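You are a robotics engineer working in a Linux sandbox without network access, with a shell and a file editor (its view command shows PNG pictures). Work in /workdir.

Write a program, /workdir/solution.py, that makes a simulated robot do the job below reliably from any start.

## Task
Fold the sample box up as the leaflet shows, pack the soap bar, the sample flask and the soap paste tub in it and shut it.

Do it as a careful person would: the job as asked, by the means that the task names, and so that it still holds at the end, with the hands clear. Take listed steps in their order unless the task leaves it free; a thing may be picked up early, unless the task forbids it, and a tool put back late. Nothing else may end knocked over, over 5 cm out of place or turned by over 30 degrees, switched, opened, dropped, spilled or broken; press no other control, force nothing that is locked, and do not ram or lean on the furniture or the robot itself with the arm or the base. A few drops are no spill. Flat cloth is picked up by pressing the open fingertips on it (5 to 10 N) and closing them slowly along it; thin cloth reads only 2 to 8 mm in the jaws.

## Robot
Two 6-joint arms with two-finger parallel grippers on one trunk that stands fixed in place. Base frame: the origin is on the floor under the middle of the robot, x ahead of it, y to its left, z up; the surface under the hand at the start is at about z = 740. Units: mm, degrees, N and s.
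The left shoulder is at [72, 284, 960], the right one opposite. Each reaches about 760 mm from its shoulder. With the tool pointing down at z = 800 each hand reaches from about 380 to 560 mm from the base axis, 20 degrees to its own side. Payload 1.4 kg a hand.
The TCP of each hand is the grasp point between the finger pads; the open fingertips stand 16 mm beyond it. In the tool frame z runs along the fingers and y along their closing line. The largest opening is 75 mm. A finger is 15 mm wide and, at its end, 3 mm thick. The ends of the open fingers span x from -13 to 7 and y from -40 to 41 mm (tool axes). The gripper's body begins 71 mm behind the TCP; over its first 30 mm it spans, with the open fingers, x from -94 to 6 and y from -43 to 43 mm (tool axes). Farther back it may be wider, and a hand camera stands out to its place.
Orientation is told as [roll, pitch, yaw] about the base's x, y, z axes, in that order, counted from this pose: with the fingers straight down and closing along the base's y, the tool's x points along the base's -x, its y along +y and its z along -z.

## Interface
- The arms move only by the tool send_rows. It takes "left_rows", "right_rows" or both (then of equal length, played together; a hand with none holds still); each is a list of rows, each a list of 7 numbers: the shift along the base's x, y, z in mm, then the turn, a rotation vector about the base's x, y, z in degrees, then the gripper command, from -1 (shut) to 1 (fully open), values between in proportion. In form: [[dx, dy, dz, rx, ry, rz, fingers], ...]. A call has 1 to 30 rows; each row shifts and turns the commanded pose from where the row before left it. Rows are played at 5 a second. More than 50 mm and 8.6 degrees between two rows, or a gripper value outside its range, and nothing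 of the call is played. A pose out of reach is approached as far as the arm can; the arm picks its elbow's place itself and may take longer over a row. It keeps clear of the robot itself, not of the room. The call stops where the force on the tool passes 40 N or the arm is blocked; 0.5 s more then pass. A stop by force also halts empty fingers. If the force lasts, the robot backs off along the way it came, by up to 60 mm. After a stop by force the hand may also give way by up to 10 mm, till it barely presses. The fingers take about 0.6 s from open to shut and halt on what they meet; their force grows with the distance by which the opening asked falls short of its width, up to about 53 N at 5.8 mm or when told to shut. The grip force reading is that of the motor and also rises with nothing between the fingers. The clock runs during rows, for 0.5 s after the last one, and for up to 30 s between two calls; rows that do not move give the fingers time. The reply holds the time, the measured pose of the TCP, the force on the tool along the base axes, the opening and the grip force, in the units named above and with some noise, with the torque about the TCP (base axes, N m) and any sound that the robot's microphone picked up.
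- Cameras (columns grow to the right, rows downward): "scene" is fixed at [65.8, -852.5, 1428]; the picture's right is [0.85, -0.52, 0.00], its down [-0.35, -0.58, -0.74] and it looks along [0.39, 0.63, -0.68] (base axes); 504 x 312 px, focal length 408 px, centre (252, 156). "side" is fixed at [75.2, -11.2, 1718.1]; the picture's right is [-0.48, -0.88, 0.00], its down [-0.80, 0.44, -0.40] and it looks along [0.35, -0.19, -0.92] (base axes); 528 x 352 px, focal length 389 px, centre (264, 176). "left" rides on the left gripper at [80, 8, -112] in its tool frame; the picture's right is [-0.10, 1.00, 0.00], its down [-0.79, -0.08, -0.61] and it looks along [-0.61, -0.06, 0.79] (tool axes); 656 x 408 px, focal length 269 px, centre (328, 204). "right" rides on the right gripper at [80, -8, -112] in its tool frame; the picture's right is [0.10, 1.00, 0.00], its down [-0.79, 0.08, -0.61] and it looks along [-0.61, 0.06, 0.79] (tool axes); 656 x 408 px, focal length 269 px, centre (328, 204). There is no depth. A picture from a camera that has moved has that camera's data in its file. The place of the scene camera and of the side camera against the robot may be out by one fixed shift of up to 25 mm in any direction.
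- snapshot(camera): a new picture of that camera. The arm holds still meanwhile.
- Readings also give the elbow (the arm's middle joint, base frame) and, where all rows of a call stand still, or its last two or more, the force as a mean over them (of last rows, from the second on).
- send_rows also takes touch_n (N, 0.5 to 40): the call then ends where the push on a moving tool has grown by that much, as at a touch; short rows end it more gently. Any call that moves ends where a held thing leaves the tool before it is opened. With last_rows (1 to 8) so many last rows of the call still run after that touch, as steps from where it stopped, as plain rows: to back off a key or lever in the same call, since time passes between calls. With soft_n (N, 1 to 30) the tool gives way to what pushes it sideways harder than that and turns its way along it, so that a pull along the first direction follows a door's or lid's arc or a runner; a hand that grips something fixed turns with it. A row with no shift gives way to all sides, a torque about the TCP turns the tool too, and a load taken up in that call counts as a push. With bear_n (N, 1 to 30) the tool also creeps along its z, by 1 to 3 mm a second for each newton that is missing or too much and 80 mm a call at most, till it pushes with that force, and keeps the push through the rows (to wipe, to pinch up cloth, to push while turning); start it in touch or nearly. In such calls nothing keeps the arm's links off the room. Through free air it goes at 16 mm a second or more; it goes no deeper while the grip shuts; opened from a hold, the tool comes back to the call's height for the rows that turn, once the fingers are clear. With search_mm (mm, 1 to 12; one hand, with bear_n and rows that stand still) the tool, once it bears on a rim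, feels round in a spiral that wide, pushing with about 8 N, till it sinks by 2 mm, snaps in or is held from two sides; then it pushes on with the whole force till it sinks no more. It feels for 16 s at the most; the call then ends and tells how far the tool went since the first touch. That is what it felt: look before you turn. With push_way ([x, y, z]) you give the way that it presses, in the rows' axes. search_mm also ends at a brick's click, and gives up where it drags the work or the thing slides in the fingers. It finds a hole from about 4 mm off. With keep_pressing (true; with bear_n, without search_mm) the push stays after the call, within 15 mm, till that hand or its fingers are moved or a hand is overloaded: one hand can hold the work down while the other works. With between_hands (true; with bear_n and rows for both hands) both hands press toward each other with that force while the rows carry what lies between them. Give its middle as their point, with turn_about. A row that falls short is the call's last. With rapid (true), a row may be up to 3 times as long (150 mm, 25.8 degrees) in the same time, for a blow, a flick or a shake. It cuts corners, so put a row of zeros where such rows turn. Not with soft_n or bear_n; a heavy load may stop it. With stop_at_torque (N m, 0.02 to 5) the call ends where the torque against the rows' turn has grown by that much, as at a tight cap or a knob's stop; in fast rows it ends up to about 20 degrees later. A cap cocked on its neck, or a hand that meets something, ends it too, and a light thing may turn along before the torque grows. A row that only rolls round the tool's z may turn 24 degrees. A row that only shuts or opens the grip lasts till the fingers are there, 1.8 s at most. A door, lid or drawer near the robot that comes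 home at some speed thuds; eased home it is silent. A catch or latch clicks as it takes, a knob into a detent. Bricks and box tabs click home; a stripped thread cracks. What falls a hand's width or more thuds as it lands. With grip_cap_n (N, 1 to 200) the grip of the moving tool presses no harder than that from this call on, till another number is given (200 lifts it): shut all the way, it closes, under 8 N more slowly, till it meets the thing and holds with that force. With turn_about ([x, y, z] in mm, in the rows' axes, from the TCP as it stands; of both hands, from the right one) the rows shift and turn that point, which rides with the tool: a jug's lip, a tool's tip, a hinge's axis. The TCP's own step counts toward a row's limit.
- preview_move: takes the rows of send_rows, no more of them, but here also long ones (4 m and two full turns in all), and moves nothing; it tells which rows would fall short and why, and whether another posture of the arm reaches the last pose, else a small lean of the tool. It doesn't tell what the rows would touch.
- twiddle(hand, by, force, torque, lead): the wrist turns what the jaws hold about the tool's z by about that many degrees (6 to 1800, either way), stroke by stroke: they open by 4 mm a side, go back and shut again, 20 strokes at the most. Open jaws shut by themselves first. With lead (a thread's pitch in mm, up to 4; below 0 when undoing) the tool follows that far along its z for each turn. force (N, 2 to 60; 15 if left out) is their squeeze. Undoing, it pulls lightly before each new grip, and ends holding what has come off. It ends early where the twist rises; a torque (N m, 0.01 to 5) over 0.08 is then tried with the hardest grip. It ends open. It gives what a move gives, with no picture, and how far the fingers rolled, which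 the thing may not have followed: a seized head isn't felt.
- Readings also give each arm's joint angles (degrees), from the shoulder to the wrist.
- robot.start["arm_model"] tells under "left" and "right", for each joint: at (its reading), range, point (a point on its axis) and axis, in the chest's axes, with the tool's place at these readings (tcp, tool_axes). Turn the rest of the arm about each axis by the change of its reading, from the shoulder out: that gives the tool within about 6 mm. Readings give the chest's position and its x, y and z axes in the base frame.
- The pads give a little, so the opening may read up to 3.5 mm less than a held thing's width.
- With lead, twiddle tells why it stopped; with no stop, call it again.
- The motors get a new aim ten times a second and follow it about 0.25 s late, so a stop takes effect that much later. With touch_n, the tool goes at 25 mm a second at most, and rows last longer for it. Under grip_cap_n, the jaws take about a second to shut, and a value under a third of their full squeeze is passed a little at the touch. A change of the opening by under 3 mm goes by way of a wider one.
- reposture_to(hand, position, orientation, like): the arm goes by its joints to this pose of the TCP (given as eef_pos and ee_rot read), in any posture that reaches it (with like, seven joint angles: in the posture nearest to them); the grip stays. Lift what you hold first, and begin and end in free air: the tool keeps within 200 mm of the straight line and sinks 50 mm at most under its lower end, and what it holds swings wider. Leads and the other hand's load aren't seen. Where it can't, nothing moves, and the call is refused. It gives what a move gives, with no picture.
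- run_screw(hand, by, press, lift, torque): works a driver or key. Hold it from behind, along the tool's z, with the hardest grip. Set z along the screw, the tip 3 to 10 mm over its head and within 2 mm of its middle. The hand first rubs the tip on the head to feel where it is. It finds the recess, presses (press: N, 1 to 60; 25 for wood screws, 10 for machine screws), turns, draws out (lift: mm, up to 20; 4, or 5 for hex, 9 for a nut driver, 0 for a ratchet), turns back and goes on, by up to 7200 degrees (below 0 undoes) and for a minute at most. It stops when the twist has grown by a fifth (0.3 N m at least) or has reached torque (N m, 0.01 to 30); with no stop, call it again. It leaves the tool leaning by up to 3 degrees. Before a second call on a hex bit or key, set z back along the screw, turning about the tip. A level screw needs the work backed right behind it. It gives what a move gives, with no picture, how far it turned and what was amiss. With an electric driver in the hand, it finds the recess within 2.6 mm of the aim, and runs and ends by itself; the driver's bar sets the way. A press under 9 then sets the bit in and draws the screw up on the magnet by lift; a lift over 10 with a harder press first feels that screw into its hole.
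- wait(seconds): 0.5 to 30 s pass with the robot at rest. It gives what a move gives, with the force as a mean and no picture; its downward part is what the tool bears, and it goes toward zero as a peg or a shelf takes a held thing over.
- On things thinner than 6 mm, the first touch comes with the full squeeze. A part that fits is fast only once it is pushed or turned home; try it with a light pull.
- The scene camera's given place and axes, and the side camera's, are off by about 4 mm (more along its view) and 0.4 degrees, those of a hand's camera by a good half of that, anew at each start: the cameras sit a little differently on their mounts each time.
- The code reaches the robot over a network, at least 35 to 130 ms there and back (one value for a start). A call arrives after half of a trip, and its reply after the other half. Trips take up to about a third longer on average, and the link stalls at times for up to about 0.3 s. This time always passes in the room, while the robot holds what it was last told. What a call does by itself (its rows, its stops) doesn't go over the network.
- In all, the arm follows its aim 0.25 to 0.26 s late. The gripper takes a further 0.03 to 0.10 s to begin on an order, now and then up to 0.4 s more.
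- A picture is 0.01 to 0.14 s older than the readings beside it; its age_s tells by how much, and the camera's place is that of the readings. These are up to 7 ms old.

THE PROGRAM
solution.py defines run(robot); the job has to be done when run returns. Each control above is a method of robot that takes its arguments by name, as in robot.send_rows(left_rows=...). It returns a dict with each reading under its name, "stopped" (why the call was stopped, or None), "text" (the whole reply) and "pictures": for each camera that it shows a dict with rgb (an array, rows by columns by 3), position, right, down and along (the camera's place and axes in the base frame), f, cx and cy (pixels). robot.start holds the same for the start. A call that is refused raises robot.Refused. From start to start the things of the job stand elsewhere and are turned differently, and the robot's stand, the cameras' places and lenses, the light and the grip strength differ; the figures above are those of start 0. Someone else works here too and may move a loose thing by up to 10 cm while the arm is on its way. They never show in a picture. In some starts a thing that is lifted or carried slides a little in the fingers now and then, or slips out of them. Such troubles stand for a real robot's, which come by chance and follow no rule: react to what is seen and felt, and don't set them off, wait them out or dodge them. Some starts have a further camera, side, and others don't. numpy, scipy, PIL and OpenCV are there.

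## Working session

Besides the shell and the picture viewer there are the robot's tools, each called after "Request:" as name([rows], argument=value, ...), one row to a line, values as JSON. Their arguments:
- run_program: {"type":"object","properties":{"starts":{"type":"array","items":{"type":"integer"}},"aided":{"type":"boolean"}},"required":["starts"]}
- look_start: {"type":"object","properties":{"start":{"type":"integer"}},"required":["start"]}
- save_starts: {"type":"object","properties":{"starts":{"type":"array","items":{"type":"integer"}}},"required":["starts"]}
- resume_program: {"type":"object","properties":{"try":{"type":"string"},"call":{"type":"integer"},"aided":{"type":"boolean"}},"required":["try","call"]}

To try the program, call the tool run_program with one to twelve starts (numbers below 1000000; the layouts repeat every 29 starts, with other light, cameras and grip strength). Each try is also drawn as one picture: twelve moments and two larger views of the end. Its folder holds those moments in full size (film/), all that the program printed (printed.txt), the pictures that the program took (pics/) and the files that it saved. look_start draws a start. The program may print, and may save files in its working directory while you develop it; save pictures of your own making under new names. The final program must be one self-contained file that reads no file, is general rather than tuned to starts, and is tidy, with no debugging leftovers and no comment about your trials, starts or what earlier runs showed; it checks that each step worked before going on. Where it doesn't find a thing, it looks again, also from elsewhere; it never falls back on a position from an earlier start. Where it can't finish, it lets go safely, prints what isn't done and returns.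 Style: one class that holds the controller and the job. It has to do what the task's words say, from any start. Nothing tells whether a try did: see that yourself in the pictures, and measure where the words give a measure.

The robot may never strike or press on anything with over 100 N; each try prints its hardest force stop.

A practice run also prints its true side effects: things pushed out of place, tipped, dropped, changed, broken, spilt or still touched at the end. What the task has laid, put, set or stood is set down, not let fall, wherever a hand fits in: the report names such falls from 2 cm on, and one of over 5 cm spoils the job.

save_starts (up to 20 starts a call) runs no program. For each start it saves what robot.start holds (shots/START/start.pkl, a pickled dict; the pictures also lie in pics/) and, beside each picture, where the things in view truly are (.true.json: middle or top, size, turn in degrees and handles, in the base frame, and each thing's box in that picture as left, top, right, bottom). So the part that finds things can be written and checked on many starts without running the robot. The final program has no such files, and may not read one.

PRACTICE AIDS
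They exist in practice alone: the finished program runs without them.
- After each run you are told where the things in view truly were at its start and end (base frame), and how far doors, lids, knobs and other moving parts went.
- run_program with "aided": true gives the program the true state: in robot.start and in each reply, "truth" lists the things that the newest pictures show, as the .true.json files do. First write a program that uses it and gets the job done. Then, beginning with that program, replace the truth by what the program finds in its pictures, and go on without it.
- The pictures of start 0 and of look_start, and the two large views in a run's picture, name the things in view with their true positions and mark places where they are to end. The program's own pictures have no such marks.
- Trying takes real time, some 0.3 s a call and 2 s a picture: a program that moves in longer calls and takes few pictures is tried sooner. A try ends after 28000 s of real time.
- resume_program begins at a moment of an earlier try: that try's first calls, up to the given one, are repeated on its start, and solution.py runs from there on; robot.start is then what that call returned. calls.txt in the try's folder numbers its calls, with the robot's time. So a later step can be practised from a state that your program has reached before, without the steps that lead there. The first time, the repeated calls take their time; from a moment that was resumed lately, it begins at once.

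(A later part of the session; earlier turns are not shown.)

View /workdir/runs/097_start203/film.png

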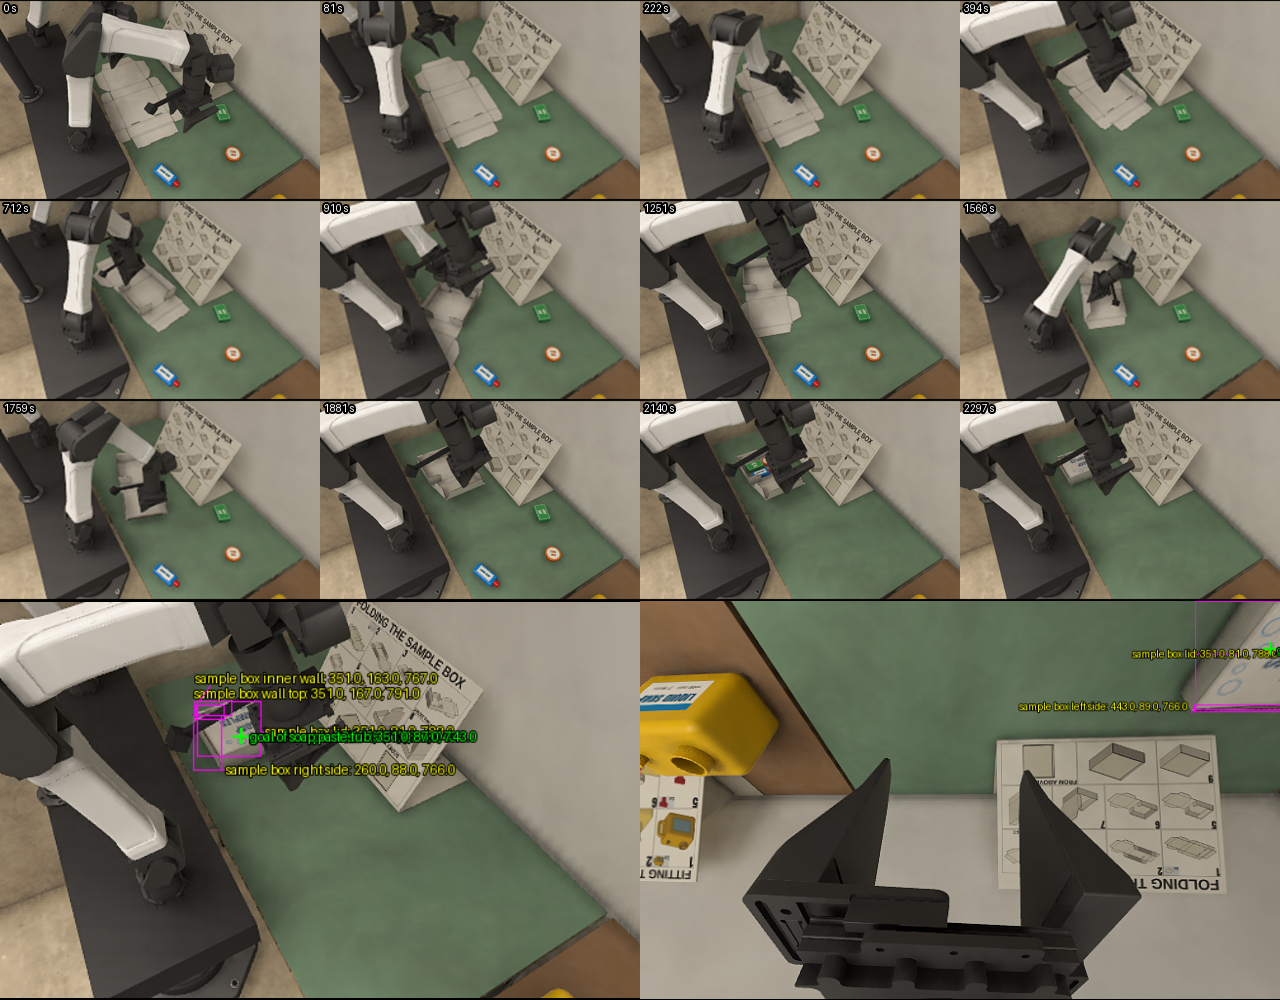

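View /workdir/runs/097_start209/film.png

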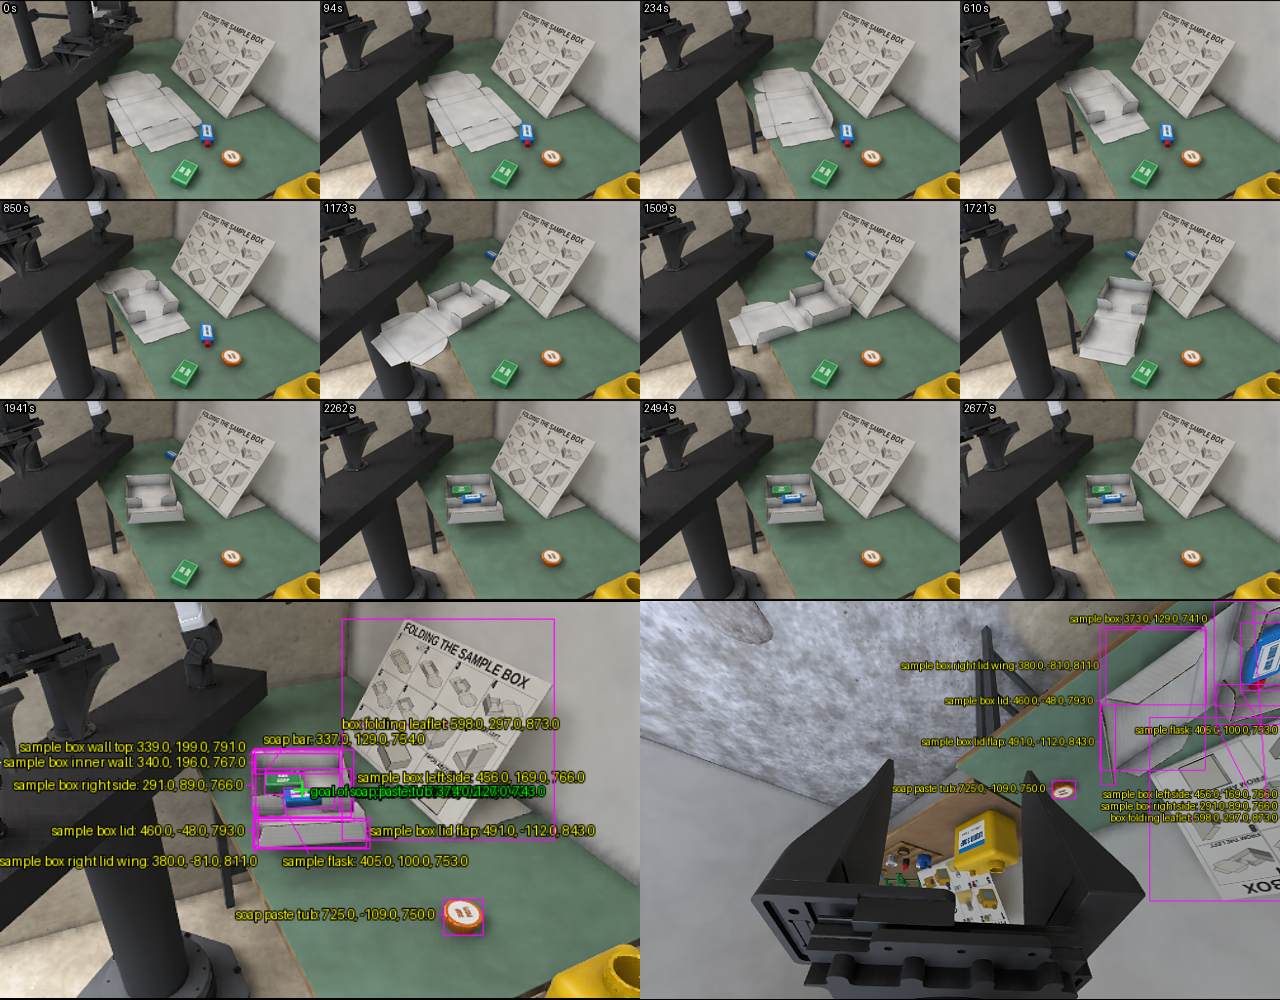

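```bash
cd /workdir; cat src/47_pack.py src/60_job.py
```

```text
    # ---- packing

    def sample_ways(self, name, askew, first, second):
        """Ways to hold a sample at one of the second places with a grip that also serves at one of the first."""
        ways = []
        for hand in HANDS:
            firsts = self.ways_for(hand, sample_stroke(name, first, sample_grips(name, askew)), self.box)
            if firsts := firsts[:12] + firsts[12::len(firsts) // 24 + 1]:
                shared = np.array([way.grip for way in firsts]), np.array([way.cost for way in firsts])
                ways += self.ways_for(hand, sample_stroke(name, second, shared), self.box)
        return sorted(ways, key=lambda way: way.cost)

    def lying(self, name):
        """Where a sample's underside is, in the box."""
        return inverse(self.box) @ self.items[name] @ shift(0, 0, -SAMPLES[name][0][2] / 2)

    def is_inside(self, name):
        return name in self.items and np.all(np.abs(self.lying(name)[:2, 3]) < (88, 80))

    def is_packed(self, name):
        """Whether a sample was set down in the box, clear of where the wings and the flap come down, and leaves room for the others."""
        if not self.is_inside(name) or name in self.fallen:
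            return False
        (length, width, _), pose = SAMPLES[name][0], self.lying(name)
        reach = np.abs(pose[:2, :2]) @ (length / 2, width / 2) if length > width else width / 2
        off = np.abs(carry(self.slots(name)[0] - pose, np.outer((-0.5, 0.5), (length - width) * EX))[..., :2]).max((1, 2)).min()
        in_way = off > 8 and any(self.slots(other)[1].min() > 4 for other in SAMPLES if not self.is_inside(other))
        return np.all(np.abs(pose[:2, 3] - (0, 7)) + reach < (79, 71)) and pose[2, 3] < 12 and not in_way

    def free_places(self, name, route=()):
        """Places on the mat where a sample can be put down clear of all else, and of the box on a route; far ones cost most."""
        x, y, yaw = grid(range(-385, 0, 45), range(-480, 441, 45), range(0, 360, 45))
        places = self.table @ shift(x, y, 0) @ turn(EZ, yaw)
        blocks = BODY + furniture(self.table, 10) + [block for box in (self.box, *route) for block in self.loose_blocks(box, (name,), -9)]
        blocks.append((self.box, (-90, -80, 0), (90, 80, 50)))
        places = places[(clearance((carry(places, [(-25, 0, 0), (25, 0, 0)]), 28), blocks) > 18) & (places[:, 0, 3] > 220)]
        x, y = places[:, :2, 3].T
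        stretch = np.maximum(np.hypot(x - 60, np.abs(y) - 300) - 520, 0)
        return inverse(self.box) @ places, np.linalg.norm((places - self.items[name])[:, :3, 3], axis=1) / 400 + (stretch / 60) ** 2

    def slots(self, name):
        """A sample's places in the box; those that another sample takes up cost most."""
        (length, width, height), across, along = SAMPLES[name]
        x, yaw = grid(across, range(0, 360, 180 if length > width else 30))
        places = shift(x, along, CARD) @ turn(EZ, yaw)
        ends = carry(self.box @ places, [(end * (length - width) / 2, 0, height / 2) for end in (-1, 0, 1)])
        return places, np.clip(-clearance((ends, width / 2), self.room + self.loose_blocks(self.box, (*PANELS, name))), 0, None)

    def plan_transfer(self, name, route):
        """The way to put a sample out of a route's way, or else into the box, if need be by way of a better place on the mat."""
        here, slots = ([self.lying(name)], [0]), self.slots(name)
        if route:
            return next(iter(self.sample_ways(name, True, here, self.free_places(name, route))), None)
        ways = self.sample_ways(name, False, here, slots)
        if not ways or ways[0].cost > 3.5:
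            stops = self.sample_ways(name, False, slots, self.free_places(name))
            stops = list({way.base.tobytes(): way for way in stops[::-1] if not ways or way.cost < ways[0].cost - 1}.values())
            if stops:
                ways = self.sample_ways(name, True, here, ([way.base for way in stops], [way.cost for way in stops])) or ways
        return ways[0] if ways else None

    def roomier_place(self, name):
        """Where the box hinders taking a sample up or putting it in, a route to where it doesn't."""
        pick = self.plan(sample_stroke(name, ([self.lying(name)], [0]), sample_grips(name, True), PANELS), self.box)
        put = sample_stroke(name, self.slots(name), sample_grips(name, False))
        if not pick or self.is_inside(name):
            return None
        balls = np.r_[pick.balls[0], [self.items[name][:3, 3]]], np.r_[pick.balls[1], 50]
        if clearance(balls, self.loose_blocks(self.box, SAMPLES)) > 10 and self.plan(put, self.box, None, 6):
            return None
        routes = (route for route in self.box_routes()
                  if clearance(balls, self.loose_blocks(route[-1], SAMPLES)) > 25 and name not in self.in_way(route))
        return next((route for route in islice(routes, 0, 200, 4) if self.plan(put, route[-1], None, 4)), None)

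    def transfer(self, name, put):
        """Takes a sample to where a way puts it."""
        hand, (length, width, height) = put.hand, SAMPLES[name][0]
        pick = SimpleNamespace(hand=hand, base=self.lying(name), grip=put.grip)

        def held():
            return self.reading[hand + "_width"] > 12

        self.come_to(pick, shift(0, 0, 35), width + 20)
        self.check_sample(name, self.look(hand))
        pick.base = self.lying(name)
        self.go(pick, shift(0, 0, 25))
        self.settle(hand, 2)
        self.go(pick, np.eye(4), speed=30)
        self.settle(hand, 3, 1)
        self.grip(hand, 0, grip_cap_n=7)
        self.grip(hand, 0)
        self.grip(hand, 0, grip_cap_n=40)
        del self.items[name]
        self.arms[hand].load = carry(inverse(put.grip), [(end * (length - width) / 2, 0, height) for end in (-1, 1)])
        if held() and self.go(pick, shift(0, 0, 20)):
            self.travel(hand, self.joints(hand, self.place_of(put, shift(0, 0, 65 if put.base[2, 3] > 1 else 20))))
        for above, force, speed in ((10, 0, 40), (0, 4, 12)):
            if held():
                self.settle(hand, 2)
            if held():
                self.go(put, shift(0, 0, above), push=-force * EZ, speed=speed)
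        set_down = held() or np.linalg.norm(self.reached(put)[:3, 3]) < 18
        self.fallen = self.fallen - {name} if set_down else self.fallen | {name}
        self.arms[hand].load = np.zeros((0, 3))
        self.items[name] = self.tip(hand) @ inverse(put.grip) @ shift(0, 0, height / 2)
        self.go(put)
        self.grip(hand, self.reading[hand + "_width"] + 11, grip_cap_n=200)
        self.move(hand, shift(0, 0, 55) @ self.aim(hand))

    # ---- the job

    def better_place(self, stroke, hold, limit, least):
        """A route to where a stroke costs under a limit, or else the least, with that cost."""
        best = None
        for count, route in enumerate(self.box_routes()):
            way = self.plan(stroke, route[-1], hold, least)
            if way and self.carry_way(route[-1], []):
                least, best = way.cost, route
            if best and least < limit + count / 200:
                break
        return best, least

    def prepare(self, stroke, hold=None, limit=2.5):
        """The way to do a stroke, after the box has been slid to where that goes well."""
        way = self.plan(stroke, self.box, hold)
        for _ in range(3):
            if way and way.cost < limit + 0.7 or not self.can_slide():
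                break
            route, least = self.better_place(stroke, hold, limit, way.cost - 0.7 if way else 99)
            if not route:
                break
            self.move_box(route)
            way, limit = self.plan(stroke, self.box, hold), max(limit, least)
        if not way:
            raise InterruptedError("no arm can get at it")
        return way

    def in_way(self, route):
        """The samples that the box would meet on a route."""
        points = carry(np.array(route), self.card_points()).reshape(-1, 3)
        return [name for name, pose in self.items.items()
                if not self.is_inside(name) and block_distance(points, sample_block(name, pose)).min() < 4]

    def move_box(self, route):
        for name in self.in_way(route):
            self.pack(name, route)
            self.withdraw()
        self.slide_box(route)

    def can_slide(self):
        return max(self.angles[name] for name in SIDES) > 40

    def fold_panel(self, name):
        angle = 102 if name == "lid flap" else 140
        while angle > 90 and not self.can_slide() and not self.plan(self.lift_stroke(name, angle - 90), self.box):
            angle -= 10
        way = self.prepare(self.lift_stroke(name, angle - 90))
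        if self.angles[name] < 19:
            self.lift(name, way)
        else:
            self.straddle(name, way)
        self.pinch_up(name, way, angle)

    def fold_wing(self, name):
        self.overbent[name] = self.overbent.get(name, 148) + 5
        self.flatten(name, self.prepare(self.lift_stroke(name, 50)), self.overbent[name])

    def fold_ear(self, name):
        start, hold = max(self.angles[name], 0), hold_stroke((-45, 35, 105, 180, 250), STEADY)
        for end in (150, 125, 105, 85, 65):
            way = self.plan(self.ear_stroke(name, start, end), self.box, hold, 5.3)
            if way and (end == 150 or rest_angle(end) > start + 20):
                break
        else:
            end = 150 if start > 20 else 85
            way = self.prepare(self.ear_stroke(name, start, end), hold, 3.8)
        self.hold_down(way.hold, STEADY)
        self.twist_ear(name, way, start, end)

    def crease_front(self, name):
        way = self.prepare(self.lift_stroke(name, 0, 40), limit=1.8)
        self.lift(name, way)
        self.creased = True
        self.go(way, lift_pose(0, 56, 40), width=60)

    def fold_front(self):
        way = self.prepare(self.roll_stroke(), hold_stroke(), 4.5)
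        self.hold_down(way.hold)
        self.roll_front(way)
        self.lock_front(way)

    def fold_back(self):
        raised = self.crease("back wall") @ turn(EX, 60)
        swept = [(raised, (-90, 0, -200), (90, 202, 0))] + [(raised, (x - 2, 62, -200), (x + 2, 190, 36)) for x in (-86, 86)]
        way = self.prepare(self.open_stroke(), hold_stroke((-40, 0), shuns=swept), 3.5)
        self.hold_down(way.hold)
        self.raise_lid(way)

    def pack(self, name, route=()):
        self.find_sample(name)
        if self.is_packed(name):
            return
        for margin in (10, -3, -20):
            self.room = furniture(self.table, margin)
            way = self.plan_transfer(name, route)
            aside = not route and (not way or way.cost > 7) and self.roomier_place(name)
            self.room = furniture(self.table, 10)
            if aside:
                return self.move_box(aside)
            if way:
                return self.transfer(name, way)
        self.fallen.discard(name)
        raise InterruptedError("no arm can get at it")

    def shut_box(self):
        self.shut_lid(self.prepare(self.shut_stroke(), self.tuck_stroke(), 4))

    def press_lid(self):
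        """Presses down a lid that stands ajar with its flap tucked in."""
        way = self.prepare(hold_stroke((-25,), 6, LID_TOP + CARD, touches=LID))
        self.come_to(way, shift(0, 0, 55), 0)
        self.go(way, np.eye(4), push=-6 * EZ, speed=12)
        self.note(self.robot.wait(seconds=20))
        self.go(way, shift(0, 0, 40), speed=20)

    def open_steps(self):
        """The steps that are not yet done, in their order, each as its words, its action and the panels that it moves."""
        angles = self.angles
        done, slope = self.tries - self.failures, angles["back wall"] + angles["lid"]
        lid_flat, tucked = self.edge("lid")[2] < 32, slope > 158 and "lid flap" in self.overbent
        upright = 70 if self.handled.intersection(EARS) else 82
        steps = [(angles[name] < upright - 2 * done[words], words, partial(self.fold_panel, name), [name])
                 for name in SIDES for words in [f"fold the {name} up"]]
        steps += [(angles[name] < 80 and lid_flat, f"fold the {name} in", partial(self.fold_ear, name), [name]) for name in EARS]
        steps += [(not self.locked and self.edge("inner wall")[2] < (6 if self.creased else 16), "crease the inner wall",
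                   partial(self.crease_front, "inner wall"), FRONT[:3]), (not self.locked, "roll the front wall over", self.fold_front, FRONT)]
        for name in WINGS:
            steps += [(lid_flat and angles[name] < 72, f"fold the {name} up", partial(self.fold_panel, name), [name]),
                      (lid_flat and (angles[name] < 90 or name not in self.overbent), f"fold the {name} in", partial(self.fold_wing, name), [name])]
        steps += [(lid_flat and angles["lid flap"] < 42, "fold the lid flap in", partial(self.fold_panel, "lid flap"), ["lid flap"]),
                  (lid_flat, "fold the back wall up", self.fold_back, LID[:2])]
        for name in sorted(SAMPLES, key=lambda name: self.failures[f"pack the {name}"]):
            steps.append((not tucked and not self.is_packed(name), f"pack the {name}", partial(self.pack, name), FRONT[:1]))
        steps += [(not tucked, "shut the lid", self.shut_box, LID[:3]),
                  (tucked and slope < 175.5 - 3 * done["press the lid down"], "press the lid down", self.press_lid, LID[:2])]
        steps = [step for needed, *step in steps if needed]
        if not self.can_slide():
            ways = [self.plan(self.lift_stroke(name, 50), self.box) or self.plan(self.lift_stroke(name, 0), self.box) for name in SIDES]
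            if ways[1] and (not ways[0] or ways[1].cost < ways[0].cost):
                steps[:2] = steps[1::-1]
        return steps

    def withdraw(self):
        """Lets go and takes both hands away."""
        for hand, arm in self.arms.items():
            if arm.push.any():
                self.move(hand)
            if self.reading[hand + "_width"] > arm.width + 1.5:
                self.grip(hand, self.reading[hand + "_width"] + 14, grip_cap_n=200)
        for hand in sorted(HANDS, key=lambda hand: -self.aim(hand)[2, 3]):
            height = self.aim(hand)[2, 3] - TABLE
            if height < 30:
                self.move(hand, self.aim(hand) @ shift(0, 0, height - 40))
            self.travel(hand, REST)

    def work(self):
        """Does the open steps till none is left, or else lets go and says which are."""
        left = ["find the box, fold it, pack it and shut it"]
        try:
            self.survey()
            self.observe()
            while self.in_view:
                steps = self.open_steps()
                left = [words for words, _, _ in steps]
                if not left or self.tries[left[0]] >= MOST_TRIES or self.reading["clock"] > MOST_SECONDS:
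                    break
                self.attempt(*steps[0])
        except (ValueError, self.robot.Refused) as trouble:
            print("Could not go on:", trouble)
            with suppress(ValueError, self.robot.Refused):
                self.withdraw()
        print("Not done: " + "; ".join(left) if left else "The box is folded, packed and shut.")

    def attempt(self, words, action, focus):
        self.variant = self.tries[words]
        self.tries[words] += 1
        try:
            action()
        except (InterruptedError, ValueError, self.robot.Refused) as trouble:
            print(f"Could not {words}: {trouble}")
            self.failures[words] += 1
        self.withdraw()
        self.observe(focus)
```

```bash
cd /workdir; cat dev/lib.py; cat src/30_plan.py; grep -n "def sample_grips" -A32 src/05_strokes.py; grep -n "def sample_stroke" -A22 src/05_strokes.py; nproc
```

```text
import sys,pickle,glob,time,os;sys.path.insert(0,'/workdir/dev')
exec(compile(''.join(open(f).read() for f in sorted(glob.glob('/workdir/src/[0-8]*.py'))),'src','exec'))
open('/workdir/src','r') if 0 else None
from mont import mont
np.set_printoptions(precision=1, suppress=True, linewidth=200)
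TR=pickle.load(open('/workdir/dev/true.pkl','rb'))
def startviews(k):
    st=pickle.load(open(f'/workdir/shots/{k}/start.pkl','rb'))
    return st,{n:dict(v,image=v['rgb'].astype(np.float32),pose=frame(np.c_[v["right"],v["down"],v["along"]],v["position"])) for n,v in st['pictures'].items()}
exec(open('/workdir/dev/devtail.py').read())
TB=pickle.load(open('/workdir/dev/tables.pkl','rb'))
def offline(k):
    st=pickle.load(open(f'/workdir/shots/{k}/start.pkl','rb'))
    c=BoxPacker(SimpleNamespace(start=st));c.T=dict(TR[k][3]);c.T.pop('box folding leaflet',0);trueroom(c);setroom(c,TB[k]);c.box=on_table(*TR[k][:3])
    for a in c.arms.values(): a.aim=REST
    return c
def loadstate(d,m):
    c=BoxPacker.__new__(BoxPacker);c.__dict__.update(pickle.load(open(f'/workdir/runs/{d}/state_{m}.pkl','rb')));return c
_W={}
def loadview(f):
    d=os.path.dirname(f)
    if d not in _W: _W[d]=pickle.load(open(max(glob.glob(d+'/state_*.pkl'),key=os.path.getmtime),'rb'))
    v=pickle.load(open(f,'rb'));cam=f[:-4].split('_')[-1];v['cam']=cam;v['state']=_W[d]
    v['image']=v['rgb'].astype(np.float32)*(170/np.maximum(_W[d]['whites'].get(cam,np.array([170,170,170],np.float32)),60));return v
    # ---- planning

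    def crease(self, name):
        """A crease's frame in the box, as the panels now stand."""
        return folded(self.angles)[PANELS[name][0]] @ flat_crease(name)

    def edge(self, name):
        """The middle of a panel's far edge, in the box."""
        return carry(self.crease(name) @ turn(EX, self.angles[name]), PANELS[name][4] * EY)

    def loose_blocks(self, box, but=(), over=12):
        """The raised panels and the samples, as blocks."""
        poses, blocks = folded(self.angles), []
        for name, (_, _, _, half, width) in PANELS.items():
            pose = poses[name] @ flat_crease(name)
            if name not in but and max(pose[2, 3], carry(pose, width * EY)[2]) > over:
                blocks.append((box @ pose, (-half, 0, -CARD / 2), (half, width, CARD / 2)))
        for name, pose in self.items.items():
            if name not in but:
                blocks.append(sample_block(name, box @ inverse(self.box) @ pose if self.is_inside(name) else pose))
        return blocks

    def room_left(self, balls, blocks):
        """Room between an arm and the robot's body, the furniture and some more blocks."""
        return np.minimum(clearance(balls, BODY + self.room + blocks), (balls[0][..., 2] - balls[1]).min(-1) - TABLE)

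    def ways_for(self, hand, stroke, box):
        """The ways in which a hand can do a stroke, the best first."""
        poses = box @ stroke.bases[:, None, None] @ stroke.keys @ stroke.grips
        q = self.joints(hand, poses)
        free = leeway(q).min(-1) * (np.abs(np.diff(q, axis=-2)).max((-1, -2), initial=0) < 110)
        base, grip = np.nonzero(free > 2)
        if not len(base):
            return []
        q, poses = q[base, grip], poses[base, grip]
        pushing = np.any(stroke.pushes, 1)
        lead, share = lead_for(hand, q[:, pushing], carry(box @ stroke.bases[base] * (1, 1, 1, 0), stroke.pushes[pushing]))
        every = np.concatenate([q, q[:, pushing] + lead], 1)
        free = np.minimum(free[base, grip], leeway(every).min(-1) + 3)
        centres, radii = arm_balls(hand, every, np.r_[stroke.widths, stroke.widths[pushing]])
        inside = (inverse(self.table) @ poses)[..., 0, 3] - MAT[:, 0].min() - stroke.widths / 2 - 6
        blocks = self.loose_blocks(box, stroke.touches) + [(box @ pose, low, high) for pose, low, high in stroke.shuns]
        room = np.min([self.room_left((centres[:, :len(pushing)], radii), blocks).min(-1),
                       clearance((centres, radii), BODY).min(-1) + 4,
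                       clearance(tip_balls(poses, stroke.widths), self.room + self.loose_blocks(box, (*PANELS, *stroke.touches))).min(-1) * 2 + 8,
                       inside.min(-1, where=stroke.pushes[:, 2] < -9, initial=99)], 0)
        cost = (stroke.base_costs[base] + stroke.grip_costs[grip] + 4 * (1 - share).sum(-1)
                + tightness(free - 2, 13) + tightness(room - 1, 19)
                + sum(1.5 * (np.abs(q - miss)[..., :5].max(-1).min(-1) < 20) for miss in self.arms[hand].misses)
                + 0.35 * np.sin(self.variant * np.array([2.4 * base + SIGN[hand], 1.7 * grip])).sum(0))
        shared = np.r_[stroke.shared, stroke.shared[pushing]]
        large = centres[:, shared][:, :, radii > 7].reshape(len(q), -1, 3).astype(np.float32)
        sizes = np.tile(radii[radii > 7], shared.sum()).astype(np.float32)
        return [SimpleNamespace(hand=hand, base=stroke.bases[base[i]], grip=stroke.grips[grip[i], 0], cost=cost[i], q=q[i],
                                keys=stroke.keys @ stroke.grips[grip[i]] @ inverse(stroke.grips[grip[i], 0]), balls=(large[i], sizes))
                for i in np.argsort(cost) if cost[i] < 99]

    def plan(self, stroke, box, second=None, under=99):
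        """The best way to do a stroke; with a second stroke, the other hand's way to do that is its hold."""
        if clearance((carry(box, stroke.sweep), 0), BODY + self.room) < 4:
            return None
        best = None
        for hand in HANDS:
            ways = [way for way in self.ways_for(hand, stroke, box) if way.cost < under]
            if ways and not second:
                best, under = ways[0], ways[0].cost
            holds = self.ways_for(OTHER[hand], second, box) if ways and second else []
            for way in ways[:4] + ways[4:40:4]:
                for first in range(0, len(holds), 30):
                    some = holds[first:first + 30]
                    if way.cost + some[0].cost >= under:
                        break
                    apart = ball_distance((np.array([hold.balls[0] for hold in some]), some[0].balls[1]), way.balls)
                    costs = way.cost + np.array([hold.cost for hold in some]) + tightness(apart - 22, 40)
                    if costs.min() < under:
                        under = costs.min()
                        best = SimpleNamespace(**{**vars(way), "cost": under, "hold": some[costs.argmin()]})
        return best

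    def card_points(self, names=PANELS, changes=()):
        """Points along the edges of panels, in the box, as they now stand or with some angles changed."""
        poses = folded(self.angles | dict(changes))
        x, y = grid((-1, -0.5, 0, 0.5, 1), (0.4, 1))
        return np.concatenate([carry(poses[name] @ flat_crease(name), np.c_[x, y, 0 * x] * (*PANELS[name][3:], 0)) for name in names])

    def box_routes(self):
        """Routes along which the box can be slid, the shortest first; a sample in the way makes a route longer."""
        x, y, yaw = grid(range(-375, -170, 20), range(-330, 250, 30), range(-180, 180, 10))
        boxes = self.table @ shift(x, y, 0) @ turn(EZ, yaw)
        blocks = [BODY[1], (np.eye(4), (-60, -460, TABLE + 57), (180, 460, 1100))] + self.room
        support = carry(inverse(self.table) @ boxes, [(0, 0, 0), (0, 70, 0)])[..., 0] - MAT[:, 0].min() > (70, 34)
        boxes = np.array([self.box, *boxes[(clearance((carry(boxes, self.card_points()), 0), blocks) > 4) & support.all(-1)]])
        samples = self.loose_blocks(self.box, (*PANELS, *filter(self.is_inside, self.items)))
        tolls = sum((clearance((carry(boxes, self.card_points()), 0), [block]) < 8 for block in samples), np.full(len(boxes), 0.5))
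        tree = cKDTree(np.c_[carry(boxes, 70 * EY), 180 * boxes[:, :2, 0]])
        lengths, before = dijkstra(tree.sparse_distance_matrix(tree, 62).multiply(tolls).tocsr(), indices=0, return_predecessors=True)
        routes = {0: []}
        for i in np.argsort(lengths, kind="stable")[1:np.isfinite(lengths).sum()]:
            routes[i] = routes[before[i]] + [boxes[i]]
            yield routes[i]

    def travel(self, hand, goal, width=None):
        """Takes an arm to joint angles on a way round all that is known to be there."""
        arm, other = self.arms[hand], self.arms[OTHER[hand]]
        width, opening = (arm.width, self.reading[hand + "_width"]) if width is None else (width, width)
        blocks = self.loose_blocks(self.box) if self.box is not None else []
        others = arm_balls(OTHER[hand], other.aim, other.width)

        def room(q):
            """The room to each thing that is there."""
            tip = forward(hand, q)
            (centres, radii), (ends, sizes) = arm_balls(hand, q, opening), tip_balls(tip, opening)
            centres = carry(arm.stand, np.concatenate([centres, ends, carry(tip, arm.load)], -2))
            balls = centres, np.r_[radii, sizes + 4, np.full(len(arm.load), 22)]
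            return np.stack([ball_distance(balls, others) - 10, (centres[..., 2] - balls[1]).min(-1) - TABLE,
                             *(clearance(balls, [block]) for block in BODY + self.room + blocks)], -1)

        def lack(starts, ends):
            """By how much the room on each straight way falls short of what is wanted."""
            q = np.linspace(*np.broadcast_arrays(starts, ends), 20)
            spare = np.min([room(end) - 3 + np.abs(q - end).max(-1, keepdims=True) / 3 for end in (arm.aim, goal)], 0)
            return np.maximum(np.minimum(spare, 22) - room(q), 0).max((0, -1))

        stops = [*detour(hand, arm.aim, goal, lack), goal] if lack(arm.aim, goal) > 0.5 else [goal]
        return self.swing(hand, stops, width)

20:def sample_grips(name, askew):
21-    """Jaws across a sample, from the middle of its underside; askew, also off its middle and off its axes."""
22-    length, width, _ = SAMPLES[name][0]
23-    oblong, offsets = length > width, np.linspace(-1, 1, 9) * (length / 2 - 3) * askew
24-    yaws = range(0, 180, 15) if not oblong else (-30, -15, 0, 15, 30) if askew else (0,)
25-    pitches = np.outer((-1, 1), (0, 10, 20, 30, 40, 45 * askew, 50))
26-    x, yaw, roll, pitch, flip = grid(np.unique(offsets), yaws, range(-10, 11, 10 - 5 * askew), np.unique(pitches), (0, 180))
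27-    grips = turn(EZ, yaw * (1 - oblong)) @ shift(x, 0, 12 + 0.55 * np.abs(roll)) @ turn(EZ, yaw * oblong)
28-    grips = grips @ turn(EX, roll) @ turn(EY, pitch) @ turn(EZ, flip) @ DOWN @ shift(0, 0, 7)
29-    firm = np.linalg.norm(grips[:, :2, 3], axis=1) < length / 2 - (9 if oblong else 20)
30-    if name == "sample flask":
31-        on_cap = (np.abs(grips[:, 0, 3] - 42) < 1) & (np.abs(yaw) < 20)
32-        firm = firm & (grips[:, 0, 3] < SHOULDER - 8 - 0.37 * np.abs(yaw)) | on_cap
33-    return grips[firm], ((pitch / 45) ** 2 + (roll / 9) ** 2 + (4.5 * x / length) ** 2 + (yaw / 20) ** 2 * oblong)[firm]
34-
35-
36-def sample_stroke(name, places, grips, touches=()):
37-    """Open jaws that come down round a sample at one of some places, which come with their costs."""
38-    keys = [(shift(0, 0, height), SAMPLES[name][0][1] + 12, FREE) for height in (35, 0)]
39-    return make_stroke(*places, grips, keys, (name, *touches))
40-
41-
42-def stick_grips(leans, yaws=range(0, 360, 45)):
43-    """Shut hands that point down or lean in any direction."""
44-    lean, way, yaw = grid(leans, range(0, 360, 30), yaws)
45-    keep = (lean > 0) | (way == 0)
46-    return (turn(EZ, way) @ turn(EY, lean) @ turn(EZ, yaw - way) @ DOWN)[keep], (lean[keep] / 40) ** 2
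47-
48-
49-def tip_corner(pose, direction):
50-    """The corner of the shut fingertips that stands out farthest in a direction."""
51-    return pose[..., :3, 3] + (pose[..., :3, :3] * (np.clip(5 * (direction @ pose[..., :3, :3]), -1, 1) * (5.5, 3, 0))[..., None, :]).sum(-1)
52-
36:def sample_stroke(name, places, grips, touches=()):
37-    """Open jaws that come down round a sample at one of some places, which come with their costs."""
38-    keys = [(shift(0, 0, height), SAMPLES[name][0][1] + 12, FREE) for height in (35, 0)]
39-    return make_stroke(*places, grips, keys, (name, *touches))
40-
41-
42-def stick_grips(leans, yaws=range(0, 360, 45)):
43-    """Shut hands that point down or lean in any direction."""
44-    lean, way, yaw = grid(leans, range(0, 360, 30), yaws)
45-    keep = (lean > 0) | (way == 0)
46-    return (turn(EZ, way) @ turn(EY, lean) @ turn(EZ, yaw - way) @ DOWN)[keep], (lean[keep] / 40) ** 2
47-
48-
49-def tip_corner(pose, direction):
50-    """The corner of the shut fingertips that stands out farthest in a direction."""
51-    return pose[..., :3, 3] + (pose[..., :3, :3] * (np.clip(5 * (direction @ pose[..., :3, :3]), -1, 1) * (5.5, 3, 0))[..., None, :]).sum(-1)
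52-
53-
54-def on_corner(grips):
55-    return shift(*-tip_corner(grips, -EZ).T) @ grips
56-
57-
58-def hold_stroke(places=(0, 35), force=HOLD, height=CARD, **options):
2
```

```bash
cd /workdir; cat dev/flow.py dev/fs; ls runs/096_start64 | head -40; grep -n "tub" runs/096_start64/printed.txt | cut -c1-250 | tail; cat src/25_track.py; ls runs/097_start209/pics | tail -40
```

```text
# offline planning of the whole flow: python3 dev/flow.py k k k
import os;os.environ["OMP_NUM_THREADS"]=os.environ["OPENBLAS_NUM_THREADS"]="1"
exec(open('/workdir/dev/lib.py').read())
from multiprocessing import Pool
agreement=lambda *a:[0,0]
class Fake(BoxPacker):
    def play(s,tracks,**k):
        names=[sys._getframe(i).f_code.co_name for i in (1,2,3,4)]
        for h,t in tracks.items():
            m=min(leeway(q) for q,*_ in t)
            if m<0: s.out.append('LEE%d(%s)'%(m,[f for f in names if f not in('go','move','follow','grip')][0]))
            a=s.arms[h];a.aim,a.width,a.push=t[-1]
            if 'lift' in names: s.reading[h+'_gripper_force']=19;s.reading[h+'_width']=a.width+18 if names[0]=='grip' else s.reading[h+'_width']
            else: s.reading[h+'_width']=a.width+(9 if 'roll_front' in names else 40 if len(a.load) or k.get('grip_cap_n')==40 else 0)
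        return True
    def true_joints(s,h): return s.arms[h].aim
    def note(s,r): pass
    def look(s,c): pass
    def survey(s): pass
    def observe(s,*a): pass
    def check_box(s,w): pass
    def find_sample(s,n): pass
    def track_sample(s,*v): return True
    def check_card(s,h): pass
    def check_sample(s,*a): pass
    def prepare(s,*a,**k):
        w=super().prepare(*a,**k);s.out.append('%s%.1f'%(w.hand[0],w.cost));return w
    def transfer(s,n,w): s.out.append('%s%.1f'%(w.hand[0],w.cost));super().transfer(n,w)
    def slide_box(s,t):
        s.out.append('>(%d,%d,%d)'%tuple(gap(np.eye(4),inverse(s.table)@t[-1])[[0,1,5]].round()));super().slide_box(t)
    def attempt(s,words,method,arguments):
        s.out.append('| '+(SH.get(method.args[0],method.args[0][-3:]) if hasattr(method,'args') else method.__name__))
        try: method()
        except InterruptedError as e: s.out.append('FAIL '+str(e));raise
        s.withdraw()
def f(k):
    c=offline(k);c.__class__=Fake;c.out=[];c.clicks=2;c.in_view=True;c.robot.wait=lambda **k:0;t=time.time()
    try: c.work()
    except InterruptedError: pickle.dump((c.box,c.angles,c.items),open(f'/workdir/tmp/fail{k}.pkl','wb'))
    return '%d (%d) %.0fs '%(k,TB[k][2],time.time()-t)+' '.join(c.out)
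if __name__=='__main__':
  with Pool(2) as p:
    for l in p.imap(f,[int(a) for a in sys.argv[1:]] or range(29)): print(l,flush=True)
#!/bin/bash
cd /workdir; timeout 570 python3 dev/flow.py "$@" 2>&1| grep -v "^The box" > tmp/flow.txt; awk '{n=gsub(/>\(/,">("); s=$0; if (s ~ /FAIL|LEE|Not |Error/) print "\n",$1,$2,$3,n,substr(s,length(s)-130); else printf "%s ok(%d %s) ", $1,n,$3}' tmp/flow.txt
agree.txt
calls.txt
film
film.png
log.txt
moves.pk
pics
printed.txt
solution.py
state_1.pkl
state_10.pkl
state_11.pkl
state_12.pkl
state_13.pkl
state_14.pkl
state_15.pkl
state_16.pkl
state_17.pkl
state_18.pkl
state_19.pkl
state_2.pkl
state_20.pkl
state_21.pkl
state_22.pkl
state_23.pkl
state_3.pkl
state_4.pkl
state_5.pkl
state_6.pkl
state_7.pkl
state_8.pkl
state_9.pkl
tracks.pk
v001_scene.pkl
v004_scene.pkl
v006_left.pkl
v009_left.pkl
v011_left.pkl
v013_left.pkl
v015_left.pkl
    # ---- keeping track

    def in_sight(self, hand, q, points, blocks=()):
        """How well a hand's camera sees points of the box, past its fingers, the robot's body and some blocks."""
        view, cameras = self.robot.start["pictures"][hand], self.pose_at(hand, q) @ self.arms[hand].mount
        points, eyes = carry(self.box, points), cameras[:, None, :3, 3]
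        x, y, z = np.moveaxis(carry(inverse(cameras), points), -1, 0)
        past = points + (eyes - points) * (800 - points[:, 2:]) / (eyes - points)[..., 2:]
        seen = ((np.abs(x) * view["f"] < 0.92 * view["cx"] * z) & (np.abs(y) * view["f"] < 0.9 * view["cy"] * z)
                & (y < 0.9 * np.maximum(np.abs(x) - 0.3 * z, 0) - 0.16 * z) & (np.minimum(past, 2 * past - points)[..., 0] > 165))
        rays = np.linspace(eyes[:, 0], points.mean(0), 40, axis=1)
        seen = seen * np.interp(clearance((rays, 0), blocks), (3, 20), (0.1, 1))[..., None]
        return seen * np.interp(z, (150, 400), (1, 0.6)) * np.interp(unit(eyes - points)[..., 2], (0.4, 0.85), (0.3, 1))

    def view_of(self, points, weights, distances, least=0, blocks=()):
        """The picture of the hand that can see most of some points of the box, and which of them it shows."""
        stroke, choices = view_stroke(np.average(points, 0, weights), distances), []
        for hand in HANDS:
            if ways := self.ways_for(hand, stroke, self.box):
                sights = self.in_sight(hand, np.array([way.q[0] for way in ways]), points, blocks)
                choices += [(sight @ weights * (1 - way.cost / 15), way, sight) for way, sight in zip(ways, sights)]
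        worth, way, sight = max(choices, key=lambda choice: choice[0], default=(0, None, None))
        if worth <= least:
            return [], False
        self.travel(way.hand, way.q[0], 75)
        view = self.look(way.hand)
        self.travel(way.hand, REST)
        return [view], sight > 0

    def box_state(self):
        return np.r_[self.box[:2, 3], heading(self.box), list(self.angles.values())]

    def track_box(self, views, margins):
        """Fits the box to views, seeking it farther off where need be; gives how sure the fit is."""
        fixed = FRONT + SIDES if self.locked else ()
        margins, fits = {name: margins[name] for name in PANELS if name in margins and name not in fixed}, []
        for reach in (20, 112):
            if not fits or fits[0][1] < 0.6:
                fits.append(fit_box(views, self.box_state(), margins, reach))
        state, sure = max(fits, key=lambda fit: fit[1] + 0.15 * (fit is fits[0]))
        self.in_view = sure > 0.35
        if self.in_view:
            self.put_box(on_table(*state[:3]))
            self.angles.update({name: angle for name, angle in zip(PANELS, state[3:]) if name not in fixed})
        return sure

    def observe(self, focus=()):
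        """Finds where the box and the samples are and how the panels stand, most closely those in focus."""
        self.handled.update(focus)
        for wanted in (0.75, 0.5, 0):
            views, margins = [self.look("scene")], dict.fromkeys(focus, 12)
            self.track_box(views, dict.fromkeys(focus, 40))
            before, points = self.box, self.card_points()
            weights = np.repeat([1 / len(PANELS) + (name in focus) / max(len(focus), 1) for name in PANELS], len(points) // len(PANELS))
            for least in (0, 0.13 * weights.sum()):
                view, shown = self.view_of(points, weights, (200, 260, 320), least)
                views, weights = views + view, np.where(shown, 0.05, 1) * weights
            sure = self.track_box(views, {name: 40 for name in SIDES + EARS + LID[2:] if name in self.handled} | margins)
            if sure > wanted and np.linalg.norm(gap(before, self.box)) < 40:
                break
            focus = (*focus, "front wall", "back wall")
        for view in views:
            self.spot_samples(view)

    def sight_sample(self, name, view):
        """A sample's pose as a view shows it, and the share of its silhouette that bears this out.

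        Where only a part of it shows, and that within its known outline, the known pose stands.
        """
        patches = sample_patches(name, view, self.table)
        fits = [fit_sample(name, view, patch) for patch in patches]
        fits += [(self.items[name], 0.5) for patch in patches if name in self.items and lies_within(name, view, patch, self.items[name])]
        pose, share = max(fits, key=lambda fit: fit[1], default=(np.eye(4), 0))
        turned = heading(inverse(pose) @ self.items.get(name, pose))
        if name != "soap paste tub":
            turned = 0 if name == "sample flask" and share > 0.8 else 180 * round(turned / 180)
        return pose @ turn(EZ, turned), share

    def spot_samples(self, view):
        """Notes the samples that a view shows for the first time, or clearly in another place."""
        for name in SAMPLES:
            pose, share = self.sight_sample(name, view)
            moved = np.linalg.norm(gap(self.items.get(name, np.eye(4)), pose) * (1, 1, 0, 1, 1, 1))
            if share > 0.5 and moved > (np.linalg.norm((view["pose"] - pose)[:3, 3]) / 60 if share > 0.8 else 40):
                self.items[name] = pose

    def track_sample(self, name, view):
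        pose, share = self.sight_sample(name, view)
        if share > 0.35:
            self.items[name] = pose
        return share > 0.35

    def check_sample(self, name, view):
        """Sets a sample's place right across the line of sight; it must still be near where it was."""
        pose, share = self.sight_sample(name, view)
        step, ray = gap(self.items[name], pose), unit((pose - view["pose"])[:3, 3])
        step[:3] -= ray * (step[:3] @ ray)
        pixels = project(view, view["pose"], carry(self.items[name], 0.8 * sample_corners(name)))
        sight = np.linspace(view["pose"][:3, 3], self.items[name][:3, 3], 30), 3
        in_view = clearance(sight, self.room + self.loose_blocks(self.box, SAMPLES)) > 0
        if share > 0.2 and np.linalg.norm(step) < 14:
            self.items[name] = nudge(self.items[name], step * (1, 1, 0, 1, 1, 1))
        elif in_view and sample(np.float32(sample_mask(name, view) | (view["covered"] > 0)), pixels, 1).mean() < 0.6:
            self.spot_samples(view)
            raise InterruptedError("it is not where it was")

    def find_sample(self, name):
        """Looks closely at a sample where it was last seen, then all over the mat."""
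        x, y = grid((-330, -130), (-300, -100, -450, 150, 380))
        spots = [self.lying(name)[:3, 3]] if name in self.items else []
        for spot in spots + list(carry(inverse(self.box) @ self.table, np.c_[x, y, 0 * x])):
            for _ in range(2):
                blocks = furniture(self.table, 0) + self.loose_blocks(self.box, SAMPLES)
                views, _ = self.view_of(spot + 55 * COMPASS + 15 * EZ, np.ones(len(COMPASS)), (170, 220, 280, 340), 0, blocks)
                for view in views:
                    self.spot_samples(view)
                if not views or not self.track_sample(name, views[0]):
                    break
                if np.linalg.norm(spot - (spot := self.lying(name)[:3, 3])) < 40:
                    return
        raise InterruptedError(f"the {name} is not to be seen")

939_right.json
939_right.png
943_scene.json
943_scene.png
945_left.json
945_left.png
948_left.json
948_left.png
951_right.json
951_right.png
955_scene.json
955_scene.png
957_left.json
957_left.png
960_left.json
960_left.png
963_right.json
963_right.png
967_scene.json
967_scene.png
969_left.json
969_left.png
972_left.json
972_left.png
975_right.json
975_right.png
979_scene.json
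979_scene.png
981_right.json
981_right.png
984_left.json
984_left.png
987_right.json
987_right.png
991_scene.json
991_scene.png
993_right.json
993_right.png
996_right.json
996_right.png
```

Request:
save_starts(starts=[209])

```text
shots/209: start.pkl, pics/000_scene.true.json, pics/000_right.true.json, pics/000_left.true.json, pics/000_side.true.json
```

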